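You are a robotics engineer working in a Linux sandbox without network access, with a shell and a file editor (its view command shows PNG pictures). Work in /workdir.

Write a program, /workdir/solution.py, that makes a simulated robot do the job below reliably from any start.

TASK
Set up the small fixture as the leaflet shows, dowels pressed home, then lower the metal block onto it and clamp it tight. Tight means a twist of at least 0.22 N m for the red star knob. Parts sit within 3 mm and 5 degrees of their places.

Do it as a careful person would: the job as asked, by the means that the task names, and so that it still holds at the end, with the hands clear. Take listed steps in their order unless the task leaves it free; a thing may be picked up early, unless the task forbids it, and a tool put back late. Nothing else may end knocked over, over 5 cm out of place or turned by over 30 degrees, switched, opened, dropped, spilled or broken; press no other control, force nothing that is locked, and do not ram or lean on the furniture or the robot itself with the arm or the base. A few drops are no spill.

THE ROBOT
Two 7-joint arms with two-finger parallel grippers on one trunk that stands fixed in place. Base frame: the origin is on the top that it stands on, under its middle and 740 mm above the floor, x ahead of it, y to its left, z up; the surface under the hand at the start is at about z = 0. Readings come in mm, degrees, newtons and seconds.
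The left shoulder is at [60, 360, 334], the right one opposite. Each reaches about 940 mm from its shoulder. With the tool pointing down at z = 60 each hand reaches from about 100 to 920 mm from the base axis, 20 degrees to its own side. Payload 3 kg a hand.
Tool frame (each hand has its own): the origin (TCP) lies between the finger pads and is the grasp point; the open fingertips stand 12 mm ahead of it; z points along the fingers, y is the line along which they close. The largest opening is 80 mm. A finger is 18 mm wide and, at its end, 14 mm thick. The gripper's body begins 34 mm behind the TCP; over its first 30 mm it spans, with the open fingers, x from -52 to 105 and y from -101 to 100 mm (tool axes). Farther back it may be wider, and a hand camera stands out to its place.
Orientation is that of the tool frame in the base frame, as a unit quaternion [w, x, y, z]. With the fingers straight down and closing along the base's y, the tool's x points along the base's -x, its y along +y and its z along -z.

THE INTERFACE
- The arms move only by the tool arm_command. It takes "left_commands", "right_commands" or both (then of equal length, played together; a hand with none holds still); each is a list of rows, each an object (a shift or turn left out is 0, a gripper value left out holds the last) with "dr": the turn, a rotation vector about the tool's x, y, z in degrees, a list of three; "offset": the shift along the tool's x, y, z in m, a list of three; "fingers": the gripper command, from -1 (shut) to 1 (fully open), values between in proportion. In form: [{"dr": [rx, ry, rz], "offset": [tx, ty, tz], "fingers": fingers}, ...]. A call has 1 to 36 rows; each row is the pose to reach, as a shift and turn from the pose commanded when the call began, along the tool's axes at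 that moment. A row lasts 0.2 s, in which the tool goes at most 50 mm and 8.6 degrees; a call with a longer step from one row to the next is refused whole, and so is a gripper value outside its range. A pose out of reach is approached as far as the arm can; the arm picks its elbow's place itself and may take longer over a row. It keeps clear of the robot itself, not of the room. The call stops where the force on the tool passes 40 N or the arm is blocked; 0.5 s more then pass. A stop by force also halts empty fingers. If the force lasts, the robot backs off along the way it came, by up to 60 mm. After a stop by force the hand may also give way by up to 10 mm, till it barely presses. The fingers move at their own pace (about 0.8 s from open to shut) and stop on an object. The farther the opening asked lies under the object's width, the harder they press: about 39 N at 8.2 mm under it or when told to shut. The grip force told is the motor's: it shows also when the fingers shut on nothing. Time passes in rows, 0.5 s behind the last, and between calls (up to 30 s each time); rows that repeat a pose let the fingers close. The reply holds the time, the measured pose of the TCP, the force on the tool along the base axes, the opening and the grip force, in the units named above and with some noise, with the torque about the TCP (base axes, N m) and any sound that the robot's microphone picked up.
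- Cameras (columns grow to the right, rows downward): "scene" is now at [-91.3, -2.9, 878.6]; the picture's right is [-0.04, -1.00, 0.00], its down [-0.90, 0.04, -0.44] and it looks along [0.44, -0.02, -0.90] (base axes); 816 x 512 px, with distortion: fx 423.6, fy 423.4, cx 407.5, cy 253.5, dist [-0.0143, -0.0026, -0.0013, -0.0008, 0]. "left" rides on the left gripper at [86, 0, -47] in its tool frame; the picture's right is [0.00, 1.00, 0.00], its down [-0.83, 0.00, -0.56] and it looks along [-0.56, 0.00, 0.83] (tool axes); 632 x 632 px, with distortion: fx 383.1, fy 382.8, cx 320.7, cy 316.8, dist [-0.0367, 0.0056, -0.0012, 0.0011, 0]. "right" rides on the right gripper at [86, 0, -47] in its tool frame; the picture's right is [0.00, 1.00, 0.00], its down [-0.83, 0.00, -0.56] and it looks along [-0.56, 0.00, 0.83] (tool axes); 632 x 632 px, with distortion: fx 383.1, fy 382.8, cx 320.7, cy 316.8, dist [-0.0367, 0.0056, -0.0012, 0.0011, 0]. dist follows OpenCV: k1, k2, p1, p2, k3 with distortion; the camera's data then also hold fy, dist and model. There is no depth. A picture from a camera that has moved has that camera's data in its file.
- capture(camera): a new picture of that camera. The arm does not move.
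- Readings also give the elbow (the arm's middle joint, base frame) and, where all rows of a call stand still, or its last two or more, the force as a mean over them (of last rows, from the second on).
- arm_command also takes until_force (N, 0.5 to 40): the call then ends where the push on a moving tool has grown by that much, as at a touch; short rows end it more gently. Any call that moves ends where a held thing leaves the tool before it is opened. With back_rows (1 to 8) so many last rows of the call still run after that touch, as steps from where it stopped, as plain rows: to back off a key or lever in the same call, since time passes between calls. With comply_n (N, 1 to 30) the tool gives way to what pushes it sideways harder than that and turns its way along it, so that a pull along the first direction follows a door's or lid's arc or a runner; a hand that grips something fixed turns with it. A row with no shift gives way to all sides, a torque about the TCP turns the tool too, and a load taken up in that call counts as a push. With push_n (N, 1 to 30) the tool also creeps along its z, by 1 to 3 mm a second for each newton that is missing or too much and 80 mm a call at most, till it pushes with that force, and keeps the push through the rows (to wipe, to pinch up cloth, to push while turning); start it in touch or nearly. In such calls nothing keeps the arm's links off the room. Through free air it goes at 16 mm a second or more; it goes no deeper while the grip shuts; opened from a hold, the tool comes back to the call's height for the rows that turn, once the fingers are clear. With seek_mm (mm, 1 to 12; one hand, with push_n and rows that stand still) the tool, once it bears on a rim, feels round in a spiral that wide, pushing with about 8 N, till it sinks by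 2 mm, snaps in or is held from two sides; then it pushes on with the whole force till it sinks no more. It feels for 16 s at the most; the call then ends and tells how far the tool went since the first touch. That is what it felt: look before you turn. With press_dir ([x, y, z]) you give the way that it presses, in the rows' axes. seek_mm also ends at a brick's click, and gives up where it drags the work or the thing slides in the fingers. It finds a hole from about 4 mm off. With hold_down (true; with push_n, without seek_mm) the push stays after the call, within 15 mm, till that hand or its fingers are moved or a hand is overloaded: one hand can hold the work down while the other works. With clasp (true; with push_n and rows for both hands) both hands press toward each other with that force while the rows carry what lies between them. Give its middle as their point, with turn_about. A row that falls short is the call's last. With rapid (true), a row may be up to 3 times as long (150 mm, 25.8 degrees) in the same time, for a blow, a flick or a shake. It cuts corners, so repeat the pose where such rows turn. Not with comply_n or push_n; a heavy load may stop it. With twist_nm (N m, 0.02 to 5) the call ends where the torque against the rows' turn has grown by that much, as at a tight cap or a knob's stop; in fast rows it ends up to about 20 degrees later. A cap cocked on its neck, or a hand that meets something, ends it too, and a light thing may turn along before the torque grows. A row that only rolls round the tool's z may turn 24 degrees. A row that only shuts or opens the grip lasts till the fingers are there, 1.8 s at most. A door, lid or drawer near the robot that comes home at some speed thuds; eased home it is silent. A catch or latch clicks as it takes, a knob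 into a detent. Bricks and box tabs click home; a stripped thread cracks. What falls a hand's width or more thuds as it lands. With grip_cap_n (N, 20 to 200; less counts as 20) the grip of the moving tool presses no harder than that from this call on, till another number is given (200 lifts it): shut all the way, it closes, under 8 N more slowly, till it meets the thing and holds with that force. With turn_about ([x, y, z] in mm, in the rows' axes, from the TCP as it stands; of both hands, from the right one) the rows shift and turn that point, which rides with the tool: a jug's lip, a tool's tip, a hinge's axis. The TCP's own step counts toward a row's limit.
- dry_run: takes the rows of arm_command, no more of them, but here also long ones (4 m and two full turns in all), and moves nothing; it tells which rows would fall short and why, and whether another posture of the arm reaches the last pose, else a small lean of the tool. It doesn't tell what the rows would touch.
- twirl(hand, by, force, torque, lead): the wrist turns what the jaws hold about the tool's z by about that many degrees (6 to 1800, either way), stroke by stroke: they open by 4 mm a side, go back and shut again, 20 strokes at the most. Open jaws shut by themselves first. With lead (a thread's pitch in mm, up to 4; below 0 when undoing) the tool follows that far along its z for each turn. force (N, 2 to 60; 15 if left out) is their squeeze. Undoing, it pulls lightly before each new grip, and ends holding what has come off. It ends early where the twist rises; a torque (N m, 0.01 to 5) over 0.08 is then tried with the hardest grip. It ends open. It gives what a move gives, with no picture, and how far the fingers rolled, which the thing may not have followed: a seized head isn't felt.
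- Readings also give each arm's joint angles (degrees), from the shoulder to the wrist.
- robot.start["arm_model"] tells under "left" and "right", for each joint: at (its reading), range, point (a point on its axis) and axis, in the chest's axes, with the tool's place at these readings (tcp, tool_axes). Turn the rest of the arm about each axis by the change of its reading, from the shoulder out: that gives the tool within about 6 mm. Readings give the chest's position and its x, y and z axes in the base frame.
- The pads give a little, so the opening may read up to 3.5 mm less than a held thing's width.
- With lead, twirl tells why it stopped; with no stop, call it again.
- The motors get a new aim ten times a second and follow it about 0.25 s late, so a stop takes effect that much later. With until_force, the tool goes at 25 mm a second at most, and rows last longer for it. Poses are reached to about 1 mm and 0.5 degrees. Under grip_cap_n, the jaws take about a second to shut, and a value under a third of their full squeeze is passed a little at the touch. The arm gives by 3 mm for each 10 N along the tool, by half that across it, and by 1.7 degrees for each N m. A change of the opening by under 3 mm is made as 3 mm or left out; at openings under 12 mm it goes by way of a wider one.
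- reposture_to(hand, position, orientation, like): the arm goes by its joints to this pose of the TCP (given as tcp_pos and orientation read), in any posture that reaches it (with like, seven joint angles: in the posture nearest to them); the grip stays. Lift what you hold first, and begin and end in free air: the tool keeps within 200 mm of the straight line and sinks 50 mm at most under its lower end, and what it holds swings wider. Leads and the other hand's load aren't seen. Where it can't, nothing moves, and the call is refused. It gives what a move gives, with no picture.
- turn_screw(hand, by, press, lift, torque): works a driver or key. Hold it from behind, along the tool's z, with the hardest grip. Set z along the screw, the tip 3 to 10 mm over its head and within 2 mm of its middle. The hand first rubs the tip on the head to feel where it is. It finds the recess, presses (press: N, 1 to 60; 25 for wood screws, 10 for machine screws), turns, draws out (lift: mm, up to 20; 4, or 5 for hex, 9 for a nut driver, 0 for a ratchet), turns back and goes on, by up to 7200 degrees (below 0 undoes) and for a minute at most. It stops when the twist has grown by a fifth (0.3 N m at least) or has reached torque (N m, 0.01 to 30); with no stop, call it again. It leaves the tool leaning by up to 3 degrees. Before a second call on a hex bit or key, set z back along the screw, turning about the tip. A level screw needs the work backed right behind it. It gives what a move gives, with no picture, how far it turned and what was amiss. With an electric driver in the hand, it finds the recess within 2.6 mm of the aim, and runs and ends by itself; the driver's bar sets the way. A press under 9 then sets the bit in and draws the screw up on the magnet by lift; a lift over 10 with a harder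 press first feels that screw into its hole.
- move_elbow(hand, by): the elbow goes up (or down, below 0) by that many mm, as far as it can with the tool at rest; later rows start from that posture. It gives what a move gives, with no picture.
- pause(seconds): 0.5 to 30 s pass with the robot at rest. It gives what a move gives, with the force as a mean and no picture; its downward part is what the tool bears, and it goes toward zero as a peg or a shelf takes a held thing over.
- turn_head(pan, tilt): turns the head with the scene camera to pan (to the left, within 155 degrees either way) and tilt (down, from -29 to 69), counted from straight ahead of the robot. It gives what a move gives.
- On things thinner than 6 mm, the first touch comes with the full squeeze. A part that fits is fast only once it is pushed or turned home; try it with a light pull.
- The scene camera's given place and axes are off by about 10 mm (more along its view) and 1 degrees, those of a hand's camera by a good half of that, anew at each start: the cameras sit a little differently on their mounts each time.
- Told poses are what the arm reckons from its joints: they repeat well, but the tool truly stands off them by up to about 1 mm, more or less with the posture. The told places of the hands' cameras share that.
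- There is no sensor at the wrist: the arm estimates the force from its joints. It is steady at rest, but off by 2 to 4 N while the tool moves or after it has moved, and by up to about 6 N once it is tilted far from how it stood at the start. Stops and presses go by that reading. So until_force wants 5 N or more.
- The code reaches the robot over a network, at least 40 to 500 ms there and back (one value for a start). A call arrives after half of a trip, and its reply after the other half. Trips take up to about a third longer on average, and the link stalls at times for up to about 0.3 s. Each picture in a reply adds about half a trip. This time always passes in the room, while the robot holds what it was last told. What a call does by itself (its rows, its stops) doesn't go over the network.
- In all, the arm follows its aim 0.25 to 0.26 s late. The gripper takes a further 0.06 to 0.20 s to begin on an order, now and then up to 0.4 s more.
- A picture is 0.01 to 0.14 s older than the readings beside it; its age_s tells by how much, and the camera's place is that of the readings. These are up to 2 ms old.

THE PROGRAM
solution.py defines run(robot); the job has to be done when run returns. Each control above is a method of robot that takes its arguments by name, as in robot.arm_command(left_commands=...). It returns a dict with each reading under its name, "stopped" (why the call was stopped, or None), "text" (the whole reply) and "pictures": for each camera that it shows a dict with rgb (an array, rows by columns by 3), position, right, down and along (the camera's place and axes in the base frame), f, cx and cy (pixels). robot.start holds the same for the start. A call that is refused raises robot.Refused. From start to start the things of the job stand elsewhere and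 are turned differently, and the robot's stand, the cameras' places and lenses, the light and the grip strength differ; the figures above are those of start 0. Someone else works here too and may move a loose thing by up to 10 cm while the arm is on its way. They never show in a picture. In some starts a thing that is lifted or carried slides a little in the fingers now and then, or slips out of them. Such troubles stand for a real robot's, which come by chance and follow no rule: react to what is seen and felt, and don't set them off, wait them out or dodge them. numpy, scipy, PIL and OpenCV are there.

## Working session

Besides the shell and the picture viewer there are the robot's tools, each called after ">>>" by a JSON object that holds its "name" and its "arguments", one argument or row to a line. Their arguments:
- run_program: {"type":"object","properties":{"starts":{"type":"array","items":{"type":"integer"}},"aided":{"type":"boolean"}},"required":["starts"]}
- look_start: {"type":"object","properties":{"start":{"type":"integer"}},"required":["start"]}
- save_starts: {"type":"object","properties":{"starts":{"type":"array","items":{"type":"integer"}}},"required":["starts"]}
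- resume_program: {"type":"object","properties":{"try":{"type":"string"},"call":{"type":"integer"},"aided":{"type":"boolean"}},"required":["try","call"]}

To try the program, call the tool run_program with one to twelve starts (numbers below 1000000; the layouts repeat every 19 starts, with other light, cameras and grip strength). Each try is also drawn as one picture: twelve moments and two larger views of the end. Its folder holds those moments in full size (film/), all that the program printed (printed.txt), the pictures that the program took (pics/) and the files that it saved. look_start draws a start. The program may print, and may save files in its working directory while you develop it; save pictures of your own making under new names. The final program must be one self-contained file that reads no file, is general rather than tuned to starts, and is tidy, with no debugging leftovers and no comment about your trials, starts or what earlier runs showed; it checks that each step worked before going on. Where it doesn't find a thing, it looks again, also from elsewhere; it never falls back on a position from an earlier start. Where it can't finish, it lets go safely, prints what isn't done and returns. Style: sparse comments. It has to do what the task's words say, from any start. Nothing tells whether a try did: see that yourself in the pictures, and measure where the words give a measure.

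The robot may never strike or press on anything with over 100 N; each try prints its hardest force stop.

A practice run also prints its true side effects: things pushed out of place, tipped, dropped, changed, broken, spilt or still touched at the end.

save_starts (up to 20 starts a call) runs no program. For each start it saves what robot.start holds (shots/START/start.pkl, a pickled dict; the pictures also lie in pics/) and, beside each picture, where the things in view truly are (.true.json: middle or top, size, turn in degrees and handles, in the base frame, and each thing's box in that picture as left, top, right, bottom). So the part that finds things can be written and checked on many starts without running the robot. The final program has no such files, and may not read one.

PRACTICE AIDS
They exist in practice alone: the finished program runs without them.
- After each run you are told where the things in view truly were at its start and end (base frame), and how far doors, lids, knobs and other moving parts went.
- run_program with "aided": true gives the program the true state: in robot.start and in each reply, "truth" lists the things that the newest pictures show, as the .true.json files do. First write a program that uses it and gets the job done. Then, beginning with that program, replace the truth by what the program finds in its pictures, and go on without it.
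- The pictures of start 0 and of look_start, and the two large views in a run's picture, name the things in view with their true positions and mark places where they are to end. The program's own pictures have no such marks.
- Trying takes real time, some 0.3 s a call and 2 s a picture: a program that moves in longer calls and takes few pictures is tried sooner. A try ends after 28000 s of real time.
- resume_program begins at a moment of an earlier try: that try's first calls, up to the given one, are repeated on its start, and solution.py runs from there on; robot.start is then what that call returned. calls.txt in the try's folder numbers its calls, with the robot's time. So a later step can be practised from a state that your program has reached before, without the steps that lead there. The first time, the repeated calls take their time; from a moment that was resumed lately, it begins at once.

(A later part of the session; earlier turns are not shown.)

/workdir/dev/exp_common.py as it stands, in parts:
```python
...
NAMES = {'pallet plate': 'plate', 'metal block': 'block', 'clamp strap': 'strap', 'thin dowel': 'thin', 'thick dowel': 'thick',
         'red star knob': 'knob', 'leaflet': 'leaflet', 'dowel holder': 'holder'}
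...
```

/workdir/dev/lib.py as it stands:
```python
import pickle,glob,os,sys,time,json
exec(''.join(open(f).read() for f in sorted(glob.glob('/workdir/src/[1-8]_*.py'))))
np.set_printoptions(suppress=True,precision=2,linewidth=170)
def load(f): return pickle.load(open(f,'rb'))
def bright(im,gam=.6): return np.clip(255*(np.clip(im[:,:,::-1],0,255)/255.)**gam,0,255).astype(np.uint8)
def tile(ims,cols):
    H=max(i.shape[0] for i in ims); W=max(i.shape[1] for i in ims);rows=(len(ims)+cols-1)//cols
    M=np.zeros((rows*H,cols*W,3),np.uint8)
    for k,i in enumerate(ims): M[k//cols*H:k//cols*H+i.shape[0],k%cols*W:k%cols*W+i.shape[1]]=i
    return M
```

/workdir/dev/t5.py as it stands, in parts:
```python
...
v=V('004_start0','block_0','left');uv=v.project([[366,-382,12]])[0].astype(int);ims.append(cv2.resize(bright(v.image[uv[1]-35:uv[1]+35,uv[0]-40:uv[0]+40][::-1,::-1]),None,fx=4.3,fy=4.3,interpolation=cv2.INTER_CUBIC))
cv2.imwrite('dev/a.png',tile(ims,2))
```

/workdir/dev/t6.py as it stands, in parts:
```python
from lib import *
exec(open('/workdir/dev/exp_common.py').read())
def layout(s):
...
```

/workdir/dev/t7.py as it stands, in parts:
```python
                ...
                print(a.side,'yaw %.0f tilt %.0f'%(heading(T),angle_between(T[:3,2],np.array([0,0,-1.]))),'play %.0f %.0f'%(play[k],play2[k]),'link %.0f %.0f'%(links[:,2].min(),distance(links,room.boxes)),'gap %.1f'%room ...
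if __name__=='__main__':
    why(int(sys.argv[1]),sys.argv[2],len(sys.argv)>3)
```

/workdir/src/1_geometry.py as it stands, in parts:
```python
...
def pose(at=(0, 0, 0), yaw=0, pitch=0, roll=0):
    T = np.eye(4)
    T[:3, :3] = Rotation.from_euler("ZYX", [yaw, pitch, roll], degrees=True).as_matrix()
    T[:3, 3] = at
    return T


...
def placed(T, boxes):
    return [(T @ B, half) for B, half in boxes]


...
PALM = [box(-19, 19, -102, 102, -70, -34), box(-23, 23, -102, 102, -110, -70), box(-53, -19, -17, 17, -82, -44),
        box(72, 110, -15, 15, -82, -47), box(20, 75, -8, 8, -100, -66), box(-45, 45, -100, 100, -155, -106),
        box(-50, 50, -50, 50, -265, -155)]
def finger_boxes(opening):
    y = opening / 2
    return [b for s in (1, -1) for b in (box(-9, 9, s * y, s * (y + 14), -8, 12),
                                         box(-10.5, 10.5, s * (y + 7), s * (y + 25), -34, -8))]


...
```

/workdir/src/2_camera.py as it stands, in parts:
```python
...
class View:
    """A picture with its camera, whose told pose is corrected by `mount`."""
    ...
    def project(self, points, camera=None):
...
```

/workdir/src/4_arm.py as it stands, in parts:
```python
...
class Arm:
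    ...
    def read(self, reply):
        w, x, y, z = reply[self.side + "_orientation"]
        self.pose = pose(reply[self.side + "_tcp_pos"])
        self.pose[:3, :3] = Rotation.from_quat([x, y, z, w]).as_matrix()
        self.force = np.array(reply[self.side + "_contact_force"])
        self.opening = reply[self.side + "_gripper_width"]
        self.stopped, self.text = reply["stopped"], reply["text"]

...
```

```bash
cd /workdir; cat runs/010_start1/printed.txt | cut -c1-230 | grep -v "^route z\|^chest\|^head"
```

```text
scene truth lists ['plate', 'block', 'strap', 'thin', 'thick', 'knob']
['plate', 'block', 'strap', 'thin', 'thick', 'knob', 'leaflet', 'holder']
calib left [325.16 -49.91   0.1    0.04   0.07   0.38] [ 2.49 -0.36  0.06  0.32  0.   -0.58] 0.24729997703507178
calib right [323.85 -49.84   0.07   0.01   0.03  -0.88] [ 1.45  8.   -1.5  -0.57 -0.18  0.73] 0.2089353031353538
===== plate
plate [(array([ 189.63,  181.35,    9.36,    0.01,   -0.01, -100.76]), 0.9953488372093023), (array([189.68, 181.37,   9.38,  -0.01,  -0.  ,  79.25]), 0.627906976744186)]
plan plate 6.598143423312703 right [ 0.   18.    7.39] [-0.   -0.5  -0.87]
hover [ 189.8   181.27    9.23   -0.02    0.02 -100.75] 0.9322033898305084
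h25 right at [207.1 177.6  41.9] f [-0.5 -2.1 -0.8] open 72.1 stop None
h6 right at [207.9 177.7  22.6] f [-1.2 -0.2  0.2] open 72.1 stop None
[ 2.61 -0.13 -5.4  -0.06  0.15 -0.07]
down right at [207.3 177.8  17. ] f [-0.1 -1.2 -0.1] open 72.1 stop None
[ 0.34 -0.14 -0.25  0.39 -0.38  0.28]
at [ 190.02  181.33    9.17   -0.03   -0.01 -100.77] 0.8735632183908046
shut right at [207.6 177.7  17.1] f [-1.3 -4.4  6.7] open 56.0 stop None
['right_gripper_width: 56.0', 'right_gripper_force: 37.4']
shut [ 190.11  180.8     9.18   -0.07    0.01 -101.05] 0.925
grip vs plan [ 0.15  0.19 -0.41 -0.41  0.3  -0.35]
lift right at [207.5 177.7  45.9] f [ 0.1 -0.7 -4.8] open 56.0 stop None
slip in tool [ 0.15 -0.1  -0.11  0.12  0.13  0.19] 0.9130434782608695
over right at [323.7 -31.6  93.1] f [ 0.  -0.6 -2.9] open 56.0 stop None
slip in tool [-0.54  1.48 -0.04  0.08 -0.02  0.07] 0.9125
fix [-0.09 -0.57  0.24  0.01 -0.05 -0.05] 1.0
18.5 right at [326.  -32.6  85.4] f [ 0.1 -0.5 -3.3] open 56.0 stop None
[ 0.78 -0.11 18.4  -0.27 -0.42 -0.08]
13.5 right at [324.4 -32.4  80.3] f [ 0.4 -0.7 -2.8] open 56.0 stop None
[-0.89  0.1  13.25 -0.04  0.17 -0.07]
seat right at [324.9 -33.   66.9] f [-0.9 -1.3 -2.4] open 56.0 stop stopped in row 10 (right hand): the force on the tool changed by as much as was asked; the commanded pose now lies on the row's line, as far along as the tool got
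[-0.32 -0.52 -0.12 -0.17  0.03  0.05]
[{'name': 'pallet plate', 'centre': [325.0, -50.0, 59.0], 'size': [158.0, 56.0, 18.0], 'yaw': -90.0, 'tilt': 0, 'foot_top_z': [50.0, 68.0]}]
open right at [325.  -33.2  66.9] f [-1.  -1.5  1. ] open 64.0 stop None
up right at [324.7 -32.9 126.7] f [-0.7 -2.2  0. ] open 64.0 stop None
[{'name': 'pallet plate', 'centre': [325.0, -50.0, 59.0], 'size': [158.0, 56.0, 18.0], 'yaw': -90.0, 'tilt': 0, 'foot_top_z': [50.0, 68.0]}]
===== thin
thin [(array([ 352.7 ,  129.42,    5.96, -120.14,   14.17,  120.14]), 0.4)]
plan thin 6.499435836290702 right [-10.05   0.     9.85] [ 0.71  0.   -0.71]
hover [ 351.2   128.91    5.96 -121.27   12.13  121.27] 0.3142857142857143
h25 right at [341.9 131.4  40.9] f [ 0.3 -0.9  1.6] open 28.0 stop None
h6 right at [341.4 130.9  22.3] f [ 0.5 -1.4  2.2] open 28.0 stop None
[ 4.34 -0.01 -4.56 -0.04  0.3  -0.12]
down right at [341.3 130.8  15.8] f [ 0.5 -2.2  1.9] open 28.0 stop None
[-0.31  0.11 -0.02  0.03 -0.22 -0.11]
at [ 345.88  131.65    5.94 -118.64   16.8   118.64] 0.2717391304347826
shut right at [341.4 130.8  15.8] f [ 0.5 -2.1  2. ] open 0.0 stop None
['right_gripper_width: 0.0', 'right_gripper_force: 28.1']
shut [ 346.18  131.42    5.94 -118.72   16.66  118.72] 0.14285714285714285
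grip vs plan [-0.21 -1.55  5.25  4.66  0.21 -0.06]
lift right at [341.2 130.5  45.3] f [ 0.9 -0.5  0.5] open 0.0 stop None
slip in tool [-0. -0. -0. -0. -0.  0.] 0.0
over right at [328.5  -7.3 101.4] f [-0.1 -1.8  0.2] open 0.0 stop None
slip in tool [ 0.  0. -0.  0. -0.  0.] 0.0
fix [ 1.86 -1.44  0.56 -0.16 -0.13  0.01] 1.0
15.5 right at [329.4  -8.7  94.9] f [-0.2 -0.1  0.9] open 0.0 stop None
[ 0.65  0.63 15.91 -0.04 -0.04 -0.14]
10.5 right at [328.6  -7.5  88.8] f [ 0.3 -0.9  0.9] open 0.0 stop None
[-0.29 -0.47  9.81 -0.04 -0.04 -0.14]
seat right at [329.7  -7.5  83.7] f [ 0.1 -1.3  2.1] open 0.0 stop stopped in row 6 (right hand): the force on the tool changed by as much as was asked; the commanded pose now lies on the row's line, as far along as the tool got
[-0.59  0.6   4.71 -0.04 -0.04 -0.14]
[{'name': 'thin dowel', 'centre': [387.0, 137.0, 6.0], 'size': [12.0, 12.0, 28.0], 'yaw': -179.0, 'tilt': 90, 'foot_top_z': [0.0, 12.0]}]
open right at [328.7  -6.6  84.5] f [-1.4 -0.1  2. ] open 19.6 stop None
up right at [329.2  -7.8 143.4] f [-1.  -1.4 -1.4] open 19.9 stop None
[{'name': 'thin dowel', 'centre': [387.0, 137.0, 6.0], 'size': [12.0, 12.0, 28.0], 'yaw': -179.0, 'tilt': 90, 'foot_top_z': [0.0, 12.0]}]
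repostured
repostured
touch left at [325.  -17.   84.6] f [-0.6 -1.8  1.9] open 0.0 stop None
push left at [325.2 -16.9  82.9] f [-0.5 -2.3  1.8] open 0.0 stop None
push left at [325.2 -17.   81.4] f [-0.5 -2.2  1.9] open 0.0 stop None
push left at [325.4 -17.1  80.2] f [-0.5 -1.5  2.3] open 0.0 stop None
push left at [325.4 -17.1  80.2] f [-1.7 -0.1  7.4] open 0.0 stop None
push left at [325.4 -17.1  80.2] f [-2.1  0.9 10.4] open 0.0 stop None
push left at [325.4 -17.1  80.2] f [-3.4  2.7 16.2] open 0.0 stop None
push left at [325.4 -17.1  80.2] f [-3.9  3.5 19.1] open 0.0 stop None
push left at [325.4 -17.1  80.2] f [-5.1  5.3 25. ] open 0.0 stop None
push left at [325.4 -17.1  80.2] f [-5.7  6.1 27.9] open 0.0 stop None
push left at [325.4 -17.1  80.2] f [-6.9  7.8 33.8] open 0.0 stop None
[{'name': 'thin dowel', 'centre': [387.0, 137.0, 6.0], 'size': [12.0, 12.0, 28.0], 'yaw': -179.0, 'tilt': 90, 'foot_top_z': [0.0, 12.0]}]
===== thick
thick [(array([ 383.64,   77.17,    7.93,  105.7 ,   35.88, -105.69]), 0.5333333333333333)]
plan thick 7.574397739996574 left [-7.7   0.    7.84] [ 0.93  0.   -0.37]
hover [384.55  77.74   8.07 -34.14  85.23  34.13] 0.6833333333333333
h25 left at [389.7  82.7  40.4] f [-2.  -1.2  0.7] open 31.8 stop None
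h6 left at [390.1  83.6  22.1] f [-1.5 -0.4  0.3] open 31.8 stop None
[-2.17 -0.41 -5.95 -0.2  -0.34  0.24]
down left at [390.5  83.3  16.6] f [-0.4 -0.6  0.7] open 31.8 stop None
[-0.04  0.09 -0.88 -0.03  0.13  0.15]
at [385.93  77.9    8.29 -35.1   84.95  35.1 ] 0.4305555555555556
shut left at [390.5  83.3  16.6] f [-0.5 -0.5  0.5] open 14.7 stop None
['left_gripper_width: 14.7', 'left_gripper_force: 36.5']
shut [390.42  79.63   8.41 -34.75  85.06  34.74] 0.34615384615384615
grip vs plan [ 0.49 -2.58  5.21 -0.41  0.13 -0.02]
lift left at [390.8  83.3  45.7] f [-0.5 -0.8 -1.5] open 14.7 stop None
slip in tool [ 1.26 -0.19  0.38  0.05  0.52  0.1 ] 0.5087719298245614
over left at [322.3 -92.2  98.5] f [1.5 0.2 1.8] open 14.7 stop None
slip in tool [-2.23  0.23 -0.17  0.01  3.76  0.05] 0.4418604651162791
fix [ 0.91  0.06 -0.35 -0.    0.06 -0.05] 1.0
15.5 left at [322.5 -90.4  93.8] f [ 1.4 -0.4  1.7] open 14.7 stop None
[ 0.52  0.48 15.74 -0.17 -0.35  0.26]
10.5 left at [323.5 -91.9  90.7] f [1.4 0.7 7.7] open 14.7 stop None
[-1.04 -0.59 12.58 -0.12  0.08 -0.28]
seat left at [323.6 -92.   90.6] f [1.2 0.1 2.8] open 14.7 stop stopped in row 4 (left hand): the force on the tool changed by as much as was asked; the commanded pose now lies on the row's line, as far along as the tool got
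[-1.14 -0.67 12.47 -0.1   0.19 -0.17]
[{'name': 'thick dowel', 'centre': [323.0, -84.0, 82.0], 'size': [16.0, 16.0, 28.0], 'yaw': -89.0, 'tilt': 5, 'foot_top_z': [67.0, 96.0]}]
open left at [323.6 -91.9  90.5] f [1.4 0.1 2.1] open 24.5 stop None
up left at [323.7 -91.5 150.7] f [ 1.4 -0.4  0.6] open 24.5 stop None
[{'name': 'thick dowel', 'centre': [328.0, -78.0, 76.0], 'size': [16.0, 16.0, 28.0], 'yaw': -96.0, 'tilt': 51, 'foot_top_z': [59.0, 92.0]}]
touch left at [325.9 -83.2 100.2] f [-1.1 -1.1  0.7] open 0.0 stop stopped in row 12 (left hand): the force on the tool changed by as much as was asked; the commanded pose now lies on the row's line, as far along as the tool got
push left at [325.  -82.9  99.6] f [-0.3 -0.9  1.3] open 0.0 stop None
push left at [325.2 -82.7  98.9] f [0.4 0.1 4.8] open 0.0 stop None
push left at [326.  -82.4  97.8] f [1.3 1.1 6.8] open 0.0 stop None
push left at [326.1 -82.7  97.8] f [ 2.2  2.  10.2] open 0.0 stop None
push left at [326.5 -82.7  97.5] f [-0.8 -1.2  1.5] open 0.0 stop stopped in row 2 (left hand): the force on the tool passed its limit at 40 N (the readings are from after the stop); the commanded pose is now the measured one
[{'name': 'thick dowel', 'centre': [328.0, -79.0, 75.0], 'size': [16.0, 16.0, 28.0], 'yaw': -75.0, 'tilt': 77, 'foot_top_z': [62.0, 88.0]}]
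===== block
block [(array([ 256.2 , -304.62,   29.03,    0.11,    0.01, -118.88]), 0.8035087719298246)]
plan block 8.50602207715353 right [ 0. 18. 17.] [-0.   -0.64 -0.77]
hover [ 255.33 -304.81   28.84    0.09    0.04 -119.96] 0.8082191780821918
h25 right at [ 271.5 -313.1   70.5] f [-0.6 -1.3  0.1] open 71.4 stop None
h6 right at [ 271.1 -313.9   52.3] f [-0.3 -0.9 -0.5] open 71.4 stop None
[ 4.    0.03 -5.08  0.06 -0.01 -0.18]
down right at [ 270.8 -314.2   45.9] f [ 0.1 -1.8  0.4] open 71.4 stop None
[-0.03 -0.39 -0.11 -0.22 -0.12  0.19]
at [ 256.49 -305.22   29.26    0.07    0.01 -119.93] 0.8251121076233184
shut right at [ 271.  -314.4   45.9] f [-1.3 -3.6  0.8] open 56.0 stop None
['right_gripper_width: 56.0', 'right_gripper_force: 36.9', "right joints allow a turn about the tool's z of: [110.0, -280.0]"]
shut [ 255.56 -305.69   29.42    0.08   -0.02 -120.57] 0.8055555555555556
grip vs plan [ 0.29  0.24  0.56 -0.09 -0.08 -0.33]
lift right at [ 270.5 -314.3   75.6] f [-0.6 -1.  -7.7] open 56.0 stop None
slip in tool [-0.05  0.11 -0.02  0.13  0.    0.28] 0.9354838709677419
over right at [324.1 -32.3 142.3] f [ 1.2 -1.  -5.5] open 56.0 stop None
slip in tool [-0.24  1.36  0.1   0.48 -1.35  0.19] 0.6527777777777778
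fix [ 0.11 -0.46  0.01  0.   -0.   -0.09] 1.0
22 right at [325.4 -32.  135.9] f [-0.3 -0.8 -4.2] open 56.0 stop None
[ 0.21  0.3  22.13  0.   -0.42 -0.02]
17 right at [325.2 -32.1 130.9] f [ 0.4 -0.4 -6.1] open 56.0 stop None
[-0.16  0.12 17.22 -0.26  0.2   0.01]
seat right at [325.5 -31.3 128.5] f [ 0.  -0.5 -3.6] open 56.0 stop stopped in row 5 (right hand): the force on the tool changed by as much as was asked; the commanded pose now lies on the row's line, as far along as the tool got
[ 0.16  0.9  14.84 -0.34  0.12  0.04]
[{'name': 'metal block', 'centre': [325.0, -49.0, 112.0], 'size': [104.0, 56.0, 58.0], 'yaw': -90.0, 'tilt': 2, 'foot_top_z': [81.0, 143.0]}]
open right at [325.1 -32.3 127.3] f [-0.1 -0.5  0.2] open 64.0 stop None
up right at [325.5 -32.  187.8] f [-0.1 -0.6 -0.4] open 64.0 stop None
[{'name': 'metal block', 'centre': [327.0, -42.0, 107.0], 'size': [104.0, 56.0, 58.0], 'yaw': -92.0, 'tilt': 12, 'foot_top_z': [68.0, 146.0]}]
===== strap
repostured
clock: 368.2
left_tcp_pos: [649.7, 353.6, 355.9]
left_orientation: [-0.039, 0.662, 0.746, 0.058]
left_contact_force: [-2.2, 0.3, 1.6]
left_moment: [0.0, -0.1, 0.07]
left_gripper_width: 0.0
left_gripper_force: 0.1
left_joint angles: [-12.8, 6.0, 16.2, 108.0, -10.5, 66.0, -75.5]
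left_elbow: [173.9, 362.0, 640.0]
right_tcp_pos: [428.6, -618.3, 399.8]
right_orientation: [-0.003, 0.0, 1.0, -0.002]
right_contact_force: [0.0, -0.3, 0.6]
right_moment: [-0.06, -0.03, -0.04]
right_gripper_width: 64.0
right_gripper_force: 0.1
right_joint angles: [-36.1, -19.3, 1.1, 129.1, 0.1, 70.3, -35.1]
right_elbow: [39.9, -342.9, 659.9]
left joints allow a turn about the tool's z of: [130.0, -190.0]
stops so far: 2, the hardest at 40 N
stopped in row 22 (left hand): the force on the tool passed its limit at 40 N (the readings are from after the stop); the commanded pose is now the measured one
Traceback (most recent call last):
  File "solution.py", line 749, in run
    x.inspect(name)
    ~~~~~~~~~^^^^^^
  File "solution.py", line 674, in inspect
    s.go(a, T); v = snap(a, name)
    ~~~~^^^^^^
  File "solution.py", line 666, in go
    print(a.text); raise Trouble('travel')
                   ^^^^^^^^^^^^^^^^^^^^^^^
<run_path>.Trouble: travel
```

```bash
cd /workdir; ls runs/010_start1/*.pkl | xargs -n1 basename | tr '\n' ' '; cat > dev/t9.py <<'EOF'
from lib import *
exec(open('/workdir/dev/exp_common.py').read())
def getv(f):
    d=load(f); v=View(d['pic'],d['mount'],placed(d['tool'],PALM[:1]+finger_boxes(d['opening']))); v.d=d; return v
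def tr(d,name):
    return [t for t in d['truth'] if NAMES.get(t['name'])==name][0]
def crop(v,p,mm=26,S=340):
    uv=v.project([p])[0]; r=mm*383/((np.array(p)-v.eye)@v.pose[:3,2]); g=np.linspace(r,-r,S)
    U,W=np.meshgrid(uv[0]+g,uv[1]+g); raw=v.d['pic']['rgb']
    return bright(cv2.remap(raw,U.astype('f4'),W.astype('f4'),cv2.INTER_CUBIC),.75).copy(), lambda q:(r-(q-uv))/(2*r)*(S-1)
if __name__=='__main__':
    ims=[]
    for a in sys.argv[1:]:
        name,f=a.split(':'); v=getv(glob.glob(f+'*.pkl')[0]); t=tr(v.d,name); print(f,t)
        im,m=crop(v,t['centre']); cv2.putText(im,f[-2:],(5,20),0,.7,(0,0,255),2); ims.append(im)
    cv2.imwrite('dev/a.png',tile(ims,4))
EOF
R=runs/010_start1; python3 dev/t9.py thin:$R/{18,19,20,21} thick:$R/{29,30,31,32,33,34,35,36}
```

```text
01_cal.pkl 02_cal.pkl 03_cal.pkl 04_cal.pkl 05_cal.pkl 06_cal.pkl 07_cal.pkl 08_cal.pkl 09_plate.pkl 10_hover.pkl 11_at.pkl 12_shut.pkl 13_lift.pkl 14_over.pkl 15_near.pkl 16_seat.pkl 17_done.pkl 18_thin.pkl 19_hover.pkl 20_at.pkl 21_shut.pkl 22_lift.pkl 23_over.pkl 24_near.pkl 25_seat.pkl 26_done.pkl 27_prepress.pkl 28_pressed.pkl 29_thick.pkl 30_hover.pkl 31_at.pkl 32_shut.pkl 33_lift.pkl 34_over.pkl 35_near.pkl 36_seat.pkl 37_done.pkl 38_prepress.pkl 39_pressed.pkl 40_block.pkl 41_hover.pkl 42_at.pkl 43_shut.pkl 44_lift.pkl 45_over.pkl 46_near.pkl 47_seat.pkl 48_done.pkl runs/010_start1/18 {'name': 'thin dowel', 'centre': [354.0, 129.0, 6.0], 'size': [12.0, 12.0, 28.0], 'yaw': 161.0, 'tilt': 90, 'foot_top_z': [0.0, 12.0]}
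runs/010_start1/19 {'name': 'thin dowel', 'centre': [354.0, 129.0, 6.0], 'size': [12.0, 12.0, 28.0], 'yaw': 161.0, 'tilt': 90, 'foot_top_z': [0.0, 12.0]}
runs/010_start1/20 {'name': 'thin dowel', 'centre': [354.0, 129.0, 6.0], 'size': [12.0, 12.0, 28.0], 'yaw': 161.0, 'tilt': 90, 'foot_top_z': [0.0, 12.0]}
runs/010_start1/21 {'name': 'thin dowel', 'centre': [387.0, 137.0, 6.0], 'size': [12.0, 12.0, 28.0], 'yaw': -179.0, 'tilt': 90, 'foot_top_z': [0.0, 12.0]}
runs/010_start1/29 {'name': 'thick dowel', 'centre': [384.0, 78.0, 8.0], 'size': [16.0, 16.0, 28.0], 'yaw': -137.0, 'tilt': 90, 'foot_top_z': [0.0, 16.0]}
runs/010_start1/30 {'name': 'thick dowel', 'centre': [384.0, 78.0, 8.0], 'size': [16.0, 16.0, 28.0], 'yaw': -137.0, 'tilt': 90, 'foot_top_z': [0.0, 16.0]}
runs/010_start1/31 {'name': 'thick dowel', 'centre': [384.0, 78.0, 8.0], 'size': [16.0, 16.0, 28.0], 'yaw': -137.0, 'tilt': 90, 'foot_top_z': [0.0, 16.0]}
runs/010_start1/32 {'name': 'thick dowel', 'centre': [384.0, 77.0, 8.0], 'size': [16.0, 16.0, 28.0], 'yaw': -46.0, 'tilt': 90, 'foot_top_z': [0.0, 16.0]}
runs/010_start1/33 {'name': 'thick dowel', 'centre': [385.0, 77.0, 37.0], 'size': [16.0, 16.0, 28.0], 'yaw': -46.0, 'tilt': 90, 'foot_top_z': [29.0, 45.0]}
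runs/010_start1/34 {'name': 'thick dowel', 'centre': [322.0, -84.0, 90.0], 'size': [16.0, 16.0, 28.0], 'yaw': -90.0, 'tilt': 1, 'foot_top_z': [76.0, 104.0]}
runs/010_start1/35 {'name': 'thick dowel', 'centre': [323.0, -84.0, 82.0], 'size': [16.0, 16.0, 28.0], 'yaw': -89.0, 'tilt': 5, 'foot_top_z': [67.0, 96.0]}
runs/010_start1/36 {'name': 'thick dowel', 'centre': [323.0, -84.0, 82.0], 'size': [16.0, 16.0, 28.0], 'yaw': -89.0, 'tilt': 5, 'foot_top_z': [67.0, 96.0]}
```

View /workdir/dev/a.png

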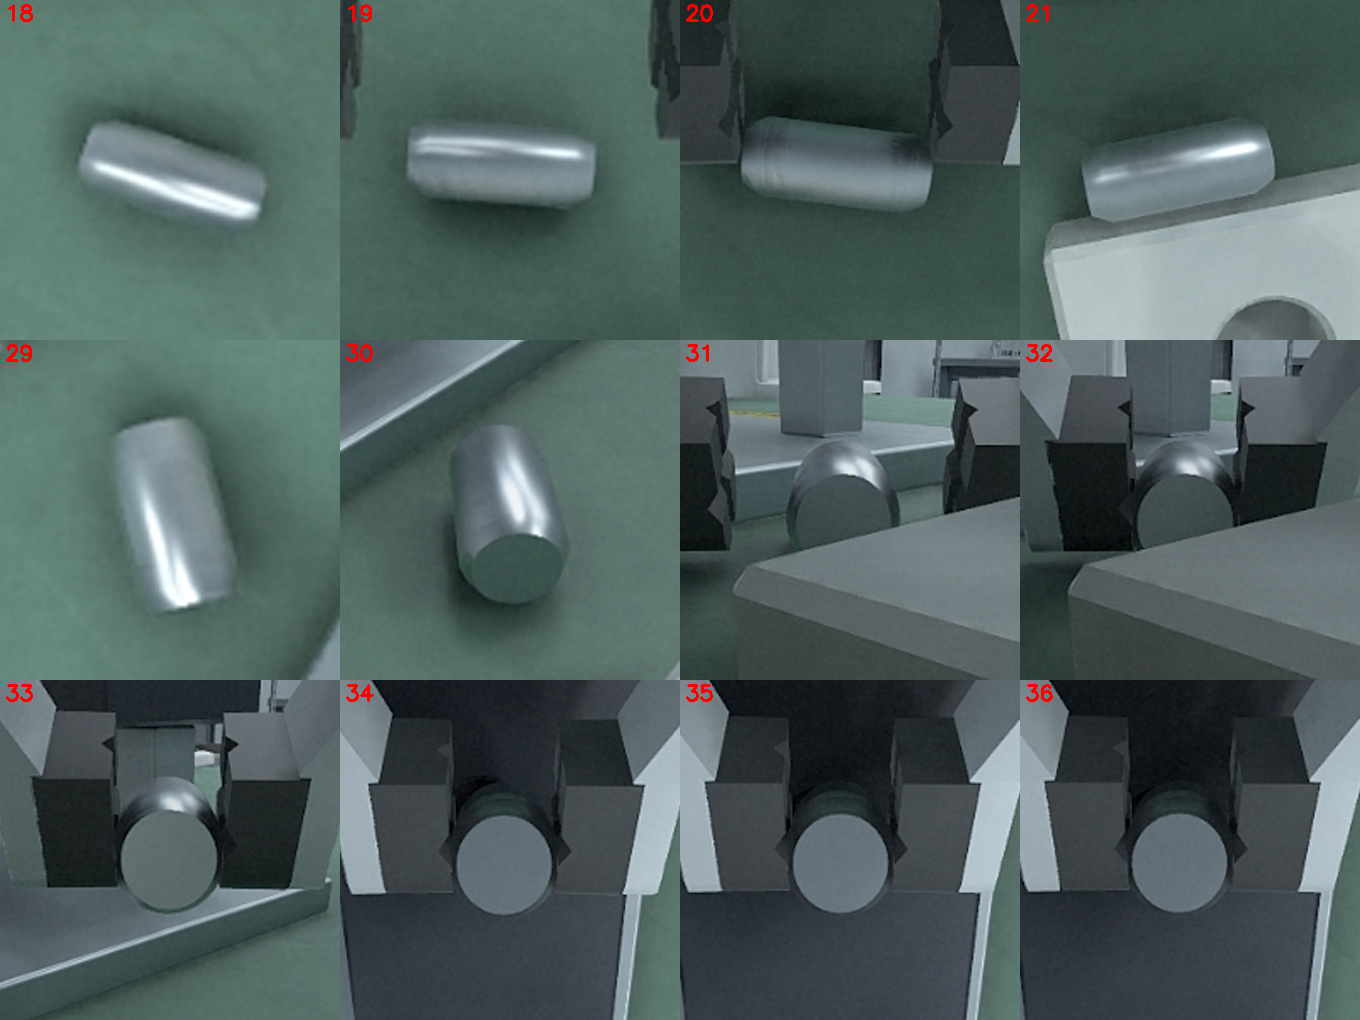

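```bash
cd /workdir; cat > dev/t10.py <<'EOF'
from lib import *
ims=[]
def smap(rgb):
    im=cv2.GaussianBlur(rgb.astype('f4'),(0,0),.8); L=np.log(im+6)
    s=L[...,1]-(L[...,0]+L[...,2])/2
    return s,L
rows=[]
for s in range(19):
    d=load(f'shots/{s}/start.pkl'); v=View(d['pictures']['scene']); S,L=smap(d['pictures']['scene']['rgb'])
    th=json.load(open(f'shots/{s}/pics/000_scene.true.json'))['things']; o=[]
    t=np.percentile(S,88); m=S>t-.05; lum=np.median(L[...,1][m])
    for n in('pallet plate','metal block','dowel holder','thin dowel','thick dowel','clamp strap','red star knob','leaflet'):
        b=[x for x in th if x['name']==n]
        if not b: o.append('    -     '); continue
        l,tp,r,bt=b[0]['box']; u,w=int((l+r)/2),int((tp+bt)/2); o.append('%5.2f %4.1f'%(np.median(S[w-1:w+2,u-1:u+2]),np.median(L[w-1:w+2,u-1:u+2,1])-lum))
    print(s,'table %.2f %.0f'%(t,np.exp(lum)),' | '.join(o))
    if s in(0,3,9,14): ims.append(cv2.cvtColor(np.clip((t-S)/.4*255,0,255).astype('u1'),cv2.COLOR_GRAY2BGR)[:,80:712])
for f in('009_start8/11','009_start8/02','010_start1/19','010_start1/40','010_start1/30'):
    rgb=load(glob.glob(f'runs/{f}_*.pkl')[0])['pic']['rgb']; S,L=smap(rgb); t=np.percentile(S,75); print(f,t)
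    ims.append(cv2.cvtColor(np.clip((t-S)/.4*255,0,255).astype('u1'),cv2.COLOR_GRAY2BGR)[:512])
cv2.imwrite('dev/a.png',tile(ims,3))
EOF
python3 dev/t10.py
```

```text
0 table 0.26 85  0.03 -0.7 |  0.03  0.2 |  0.05  0.6 |  0.07  0.0 |  0.04  0.3 |  0.04 -0.9 |  0.26 -0.3 |  0.04  0.5
1 table 0.25 99  0.02 -0.7 |  0.04  0.1 |  0.04  0.6 |  0.05  0.3 |  0.05  0.2 |  0.02 -0.9 |  0.14 -0.3 |  0.05  0.4
2 table 0.18 83 -0.06 -0.7 | -0.03  0.4 | -0.02  0.6 |  0.02  0.1 | -0.01  0.1 | -0.04 -1.0 | -0.00 -0.2 | -0.02  0.6
3 table 0.24 91  0.03 -0.8 |  0.03  0.2 |  0.04  0.5 |  0.04  0.3 |  0.03  0.5 |  0.01 -1.1 |     -      |  0.04  0.3
4 table 0.25 86  0.00 -0.7 |  0.04  0.2 |  0.05  0.6 |  0.05  0.4 |  0.05  0.1 |  0.06 -1.0 |  0.31 -0.6 |  0.04  0.6
5 table 0.27 106  0.03 -0.7 |  0.05  0.3 |  0.06  0.6 |  0.05  0.3 |  0.06  0.1 |  0.03 -0.8 |  0.13 -0.2 |  0.05  0.6
6 table 0.28 83  0.03 -0.6 |  0.06  0.2 |  0.08  0.6 |  0.08  0.3 |  0.06  0.3 |  0.09 -0.9 |  0.15 -0.2 |  0.07  0.4
7 table 0.22 88 -0.01 -0.8 |  0.00  0.3 |  0.02  0.6 |  0.03  0.5 |  0.01  0.1 | -0.01 -0.8 |  0.14 -0.3 |  0.02  0.2
8 table 0.27 82  0.03 -0.7 |  0.05  0.2 |  0.06  0.6 |  0.07  0.4 |  0.07 -0.0 |  0.04 -0.9 |  0.19 -0.3 |  0.06  0.6
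9 table 0.24 98 -0.01 -0.6 |  0.02  0.4 |  0.03  0.6 |  0.05  0.4 |  0.03  0.5 |  0.02 -0.9 |  0.22 -0.3 |  0.02  0.7
10 table 0.25 77  0.00 -0.7 |  0.03  0.4 |     -      |  0.07  0.0 |  0.04  0.4 |  0.03 -0.8 |  0.13 -0.2 |  0.03  0.7
11 table 0.27 83  0.02 -0.7 |  0.05  0.1 |  0.06  0.6 |  0.09  0.0 |  0.07  0.1 |  0.03 -1.2 |  0.11 -0.3 |  0.05  0.5
12 table 0.26 92  0.01 -0.7 |  0.04  0.5 |  0.06  0.5 |  0.09  0.1 |  0.05  0.2 |  0.05 -1.0 |  0.17 -0.3 |  0.05  0.5
13 table 0.25 85  0.00 -0.7 |  0.04  0.1 |  0.05  0.4 |  0.05 -0.0 |  0.05  0.1 |  0.03 -1.0 |     -      |  0.04  0.3
14 table 0.23 88 -0.01 -0.8 |  0.02  0.2 |  0.03  0.6 |  0.05  0.1 |  0.03  0.0 |  0.02 -0.8 |  0.11 -0.3 |  0.02  0.5
15 table 0.25 81  0.02 -0.7 |  0.03  0.3 |  0.05  0.6 |  0.06  0.3 |  0.04  0.4 |  0.05 -1.0 |  0.04 -0.4 |  0.03  0.7
16 table 0.25 78  0.01 -0.7 |  0.04  0.3 |  0.05  0.6 |  0.05  0.4 |  0.07  0.1 |  0.04 -1.3 |  0.22 -0.3 |  0.04  0.5
17 table 0.23 82 -0.01 -0.7 |  0.02  0.2 |  0.03  0.6 |  0.05  0.4 |  0.04  0.1 |  0.03 -1.2 |  0.21 -0.4 |  0.03  0.4
18 table 0.25 75  0.01 -0.7 |  0.03  0.2 |  0.05  0.6 |  0.07  0.1 |  0.05  0.2 |  0.02 -0.9 |  0.19 -0.2 |  0.04  0.7
009_start8/11 0.27000427
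009_start8/02 0.24854946
010_start1/19 0.24691874
010_start1/40 0.23007154
010_start1/30 0.19434881
```

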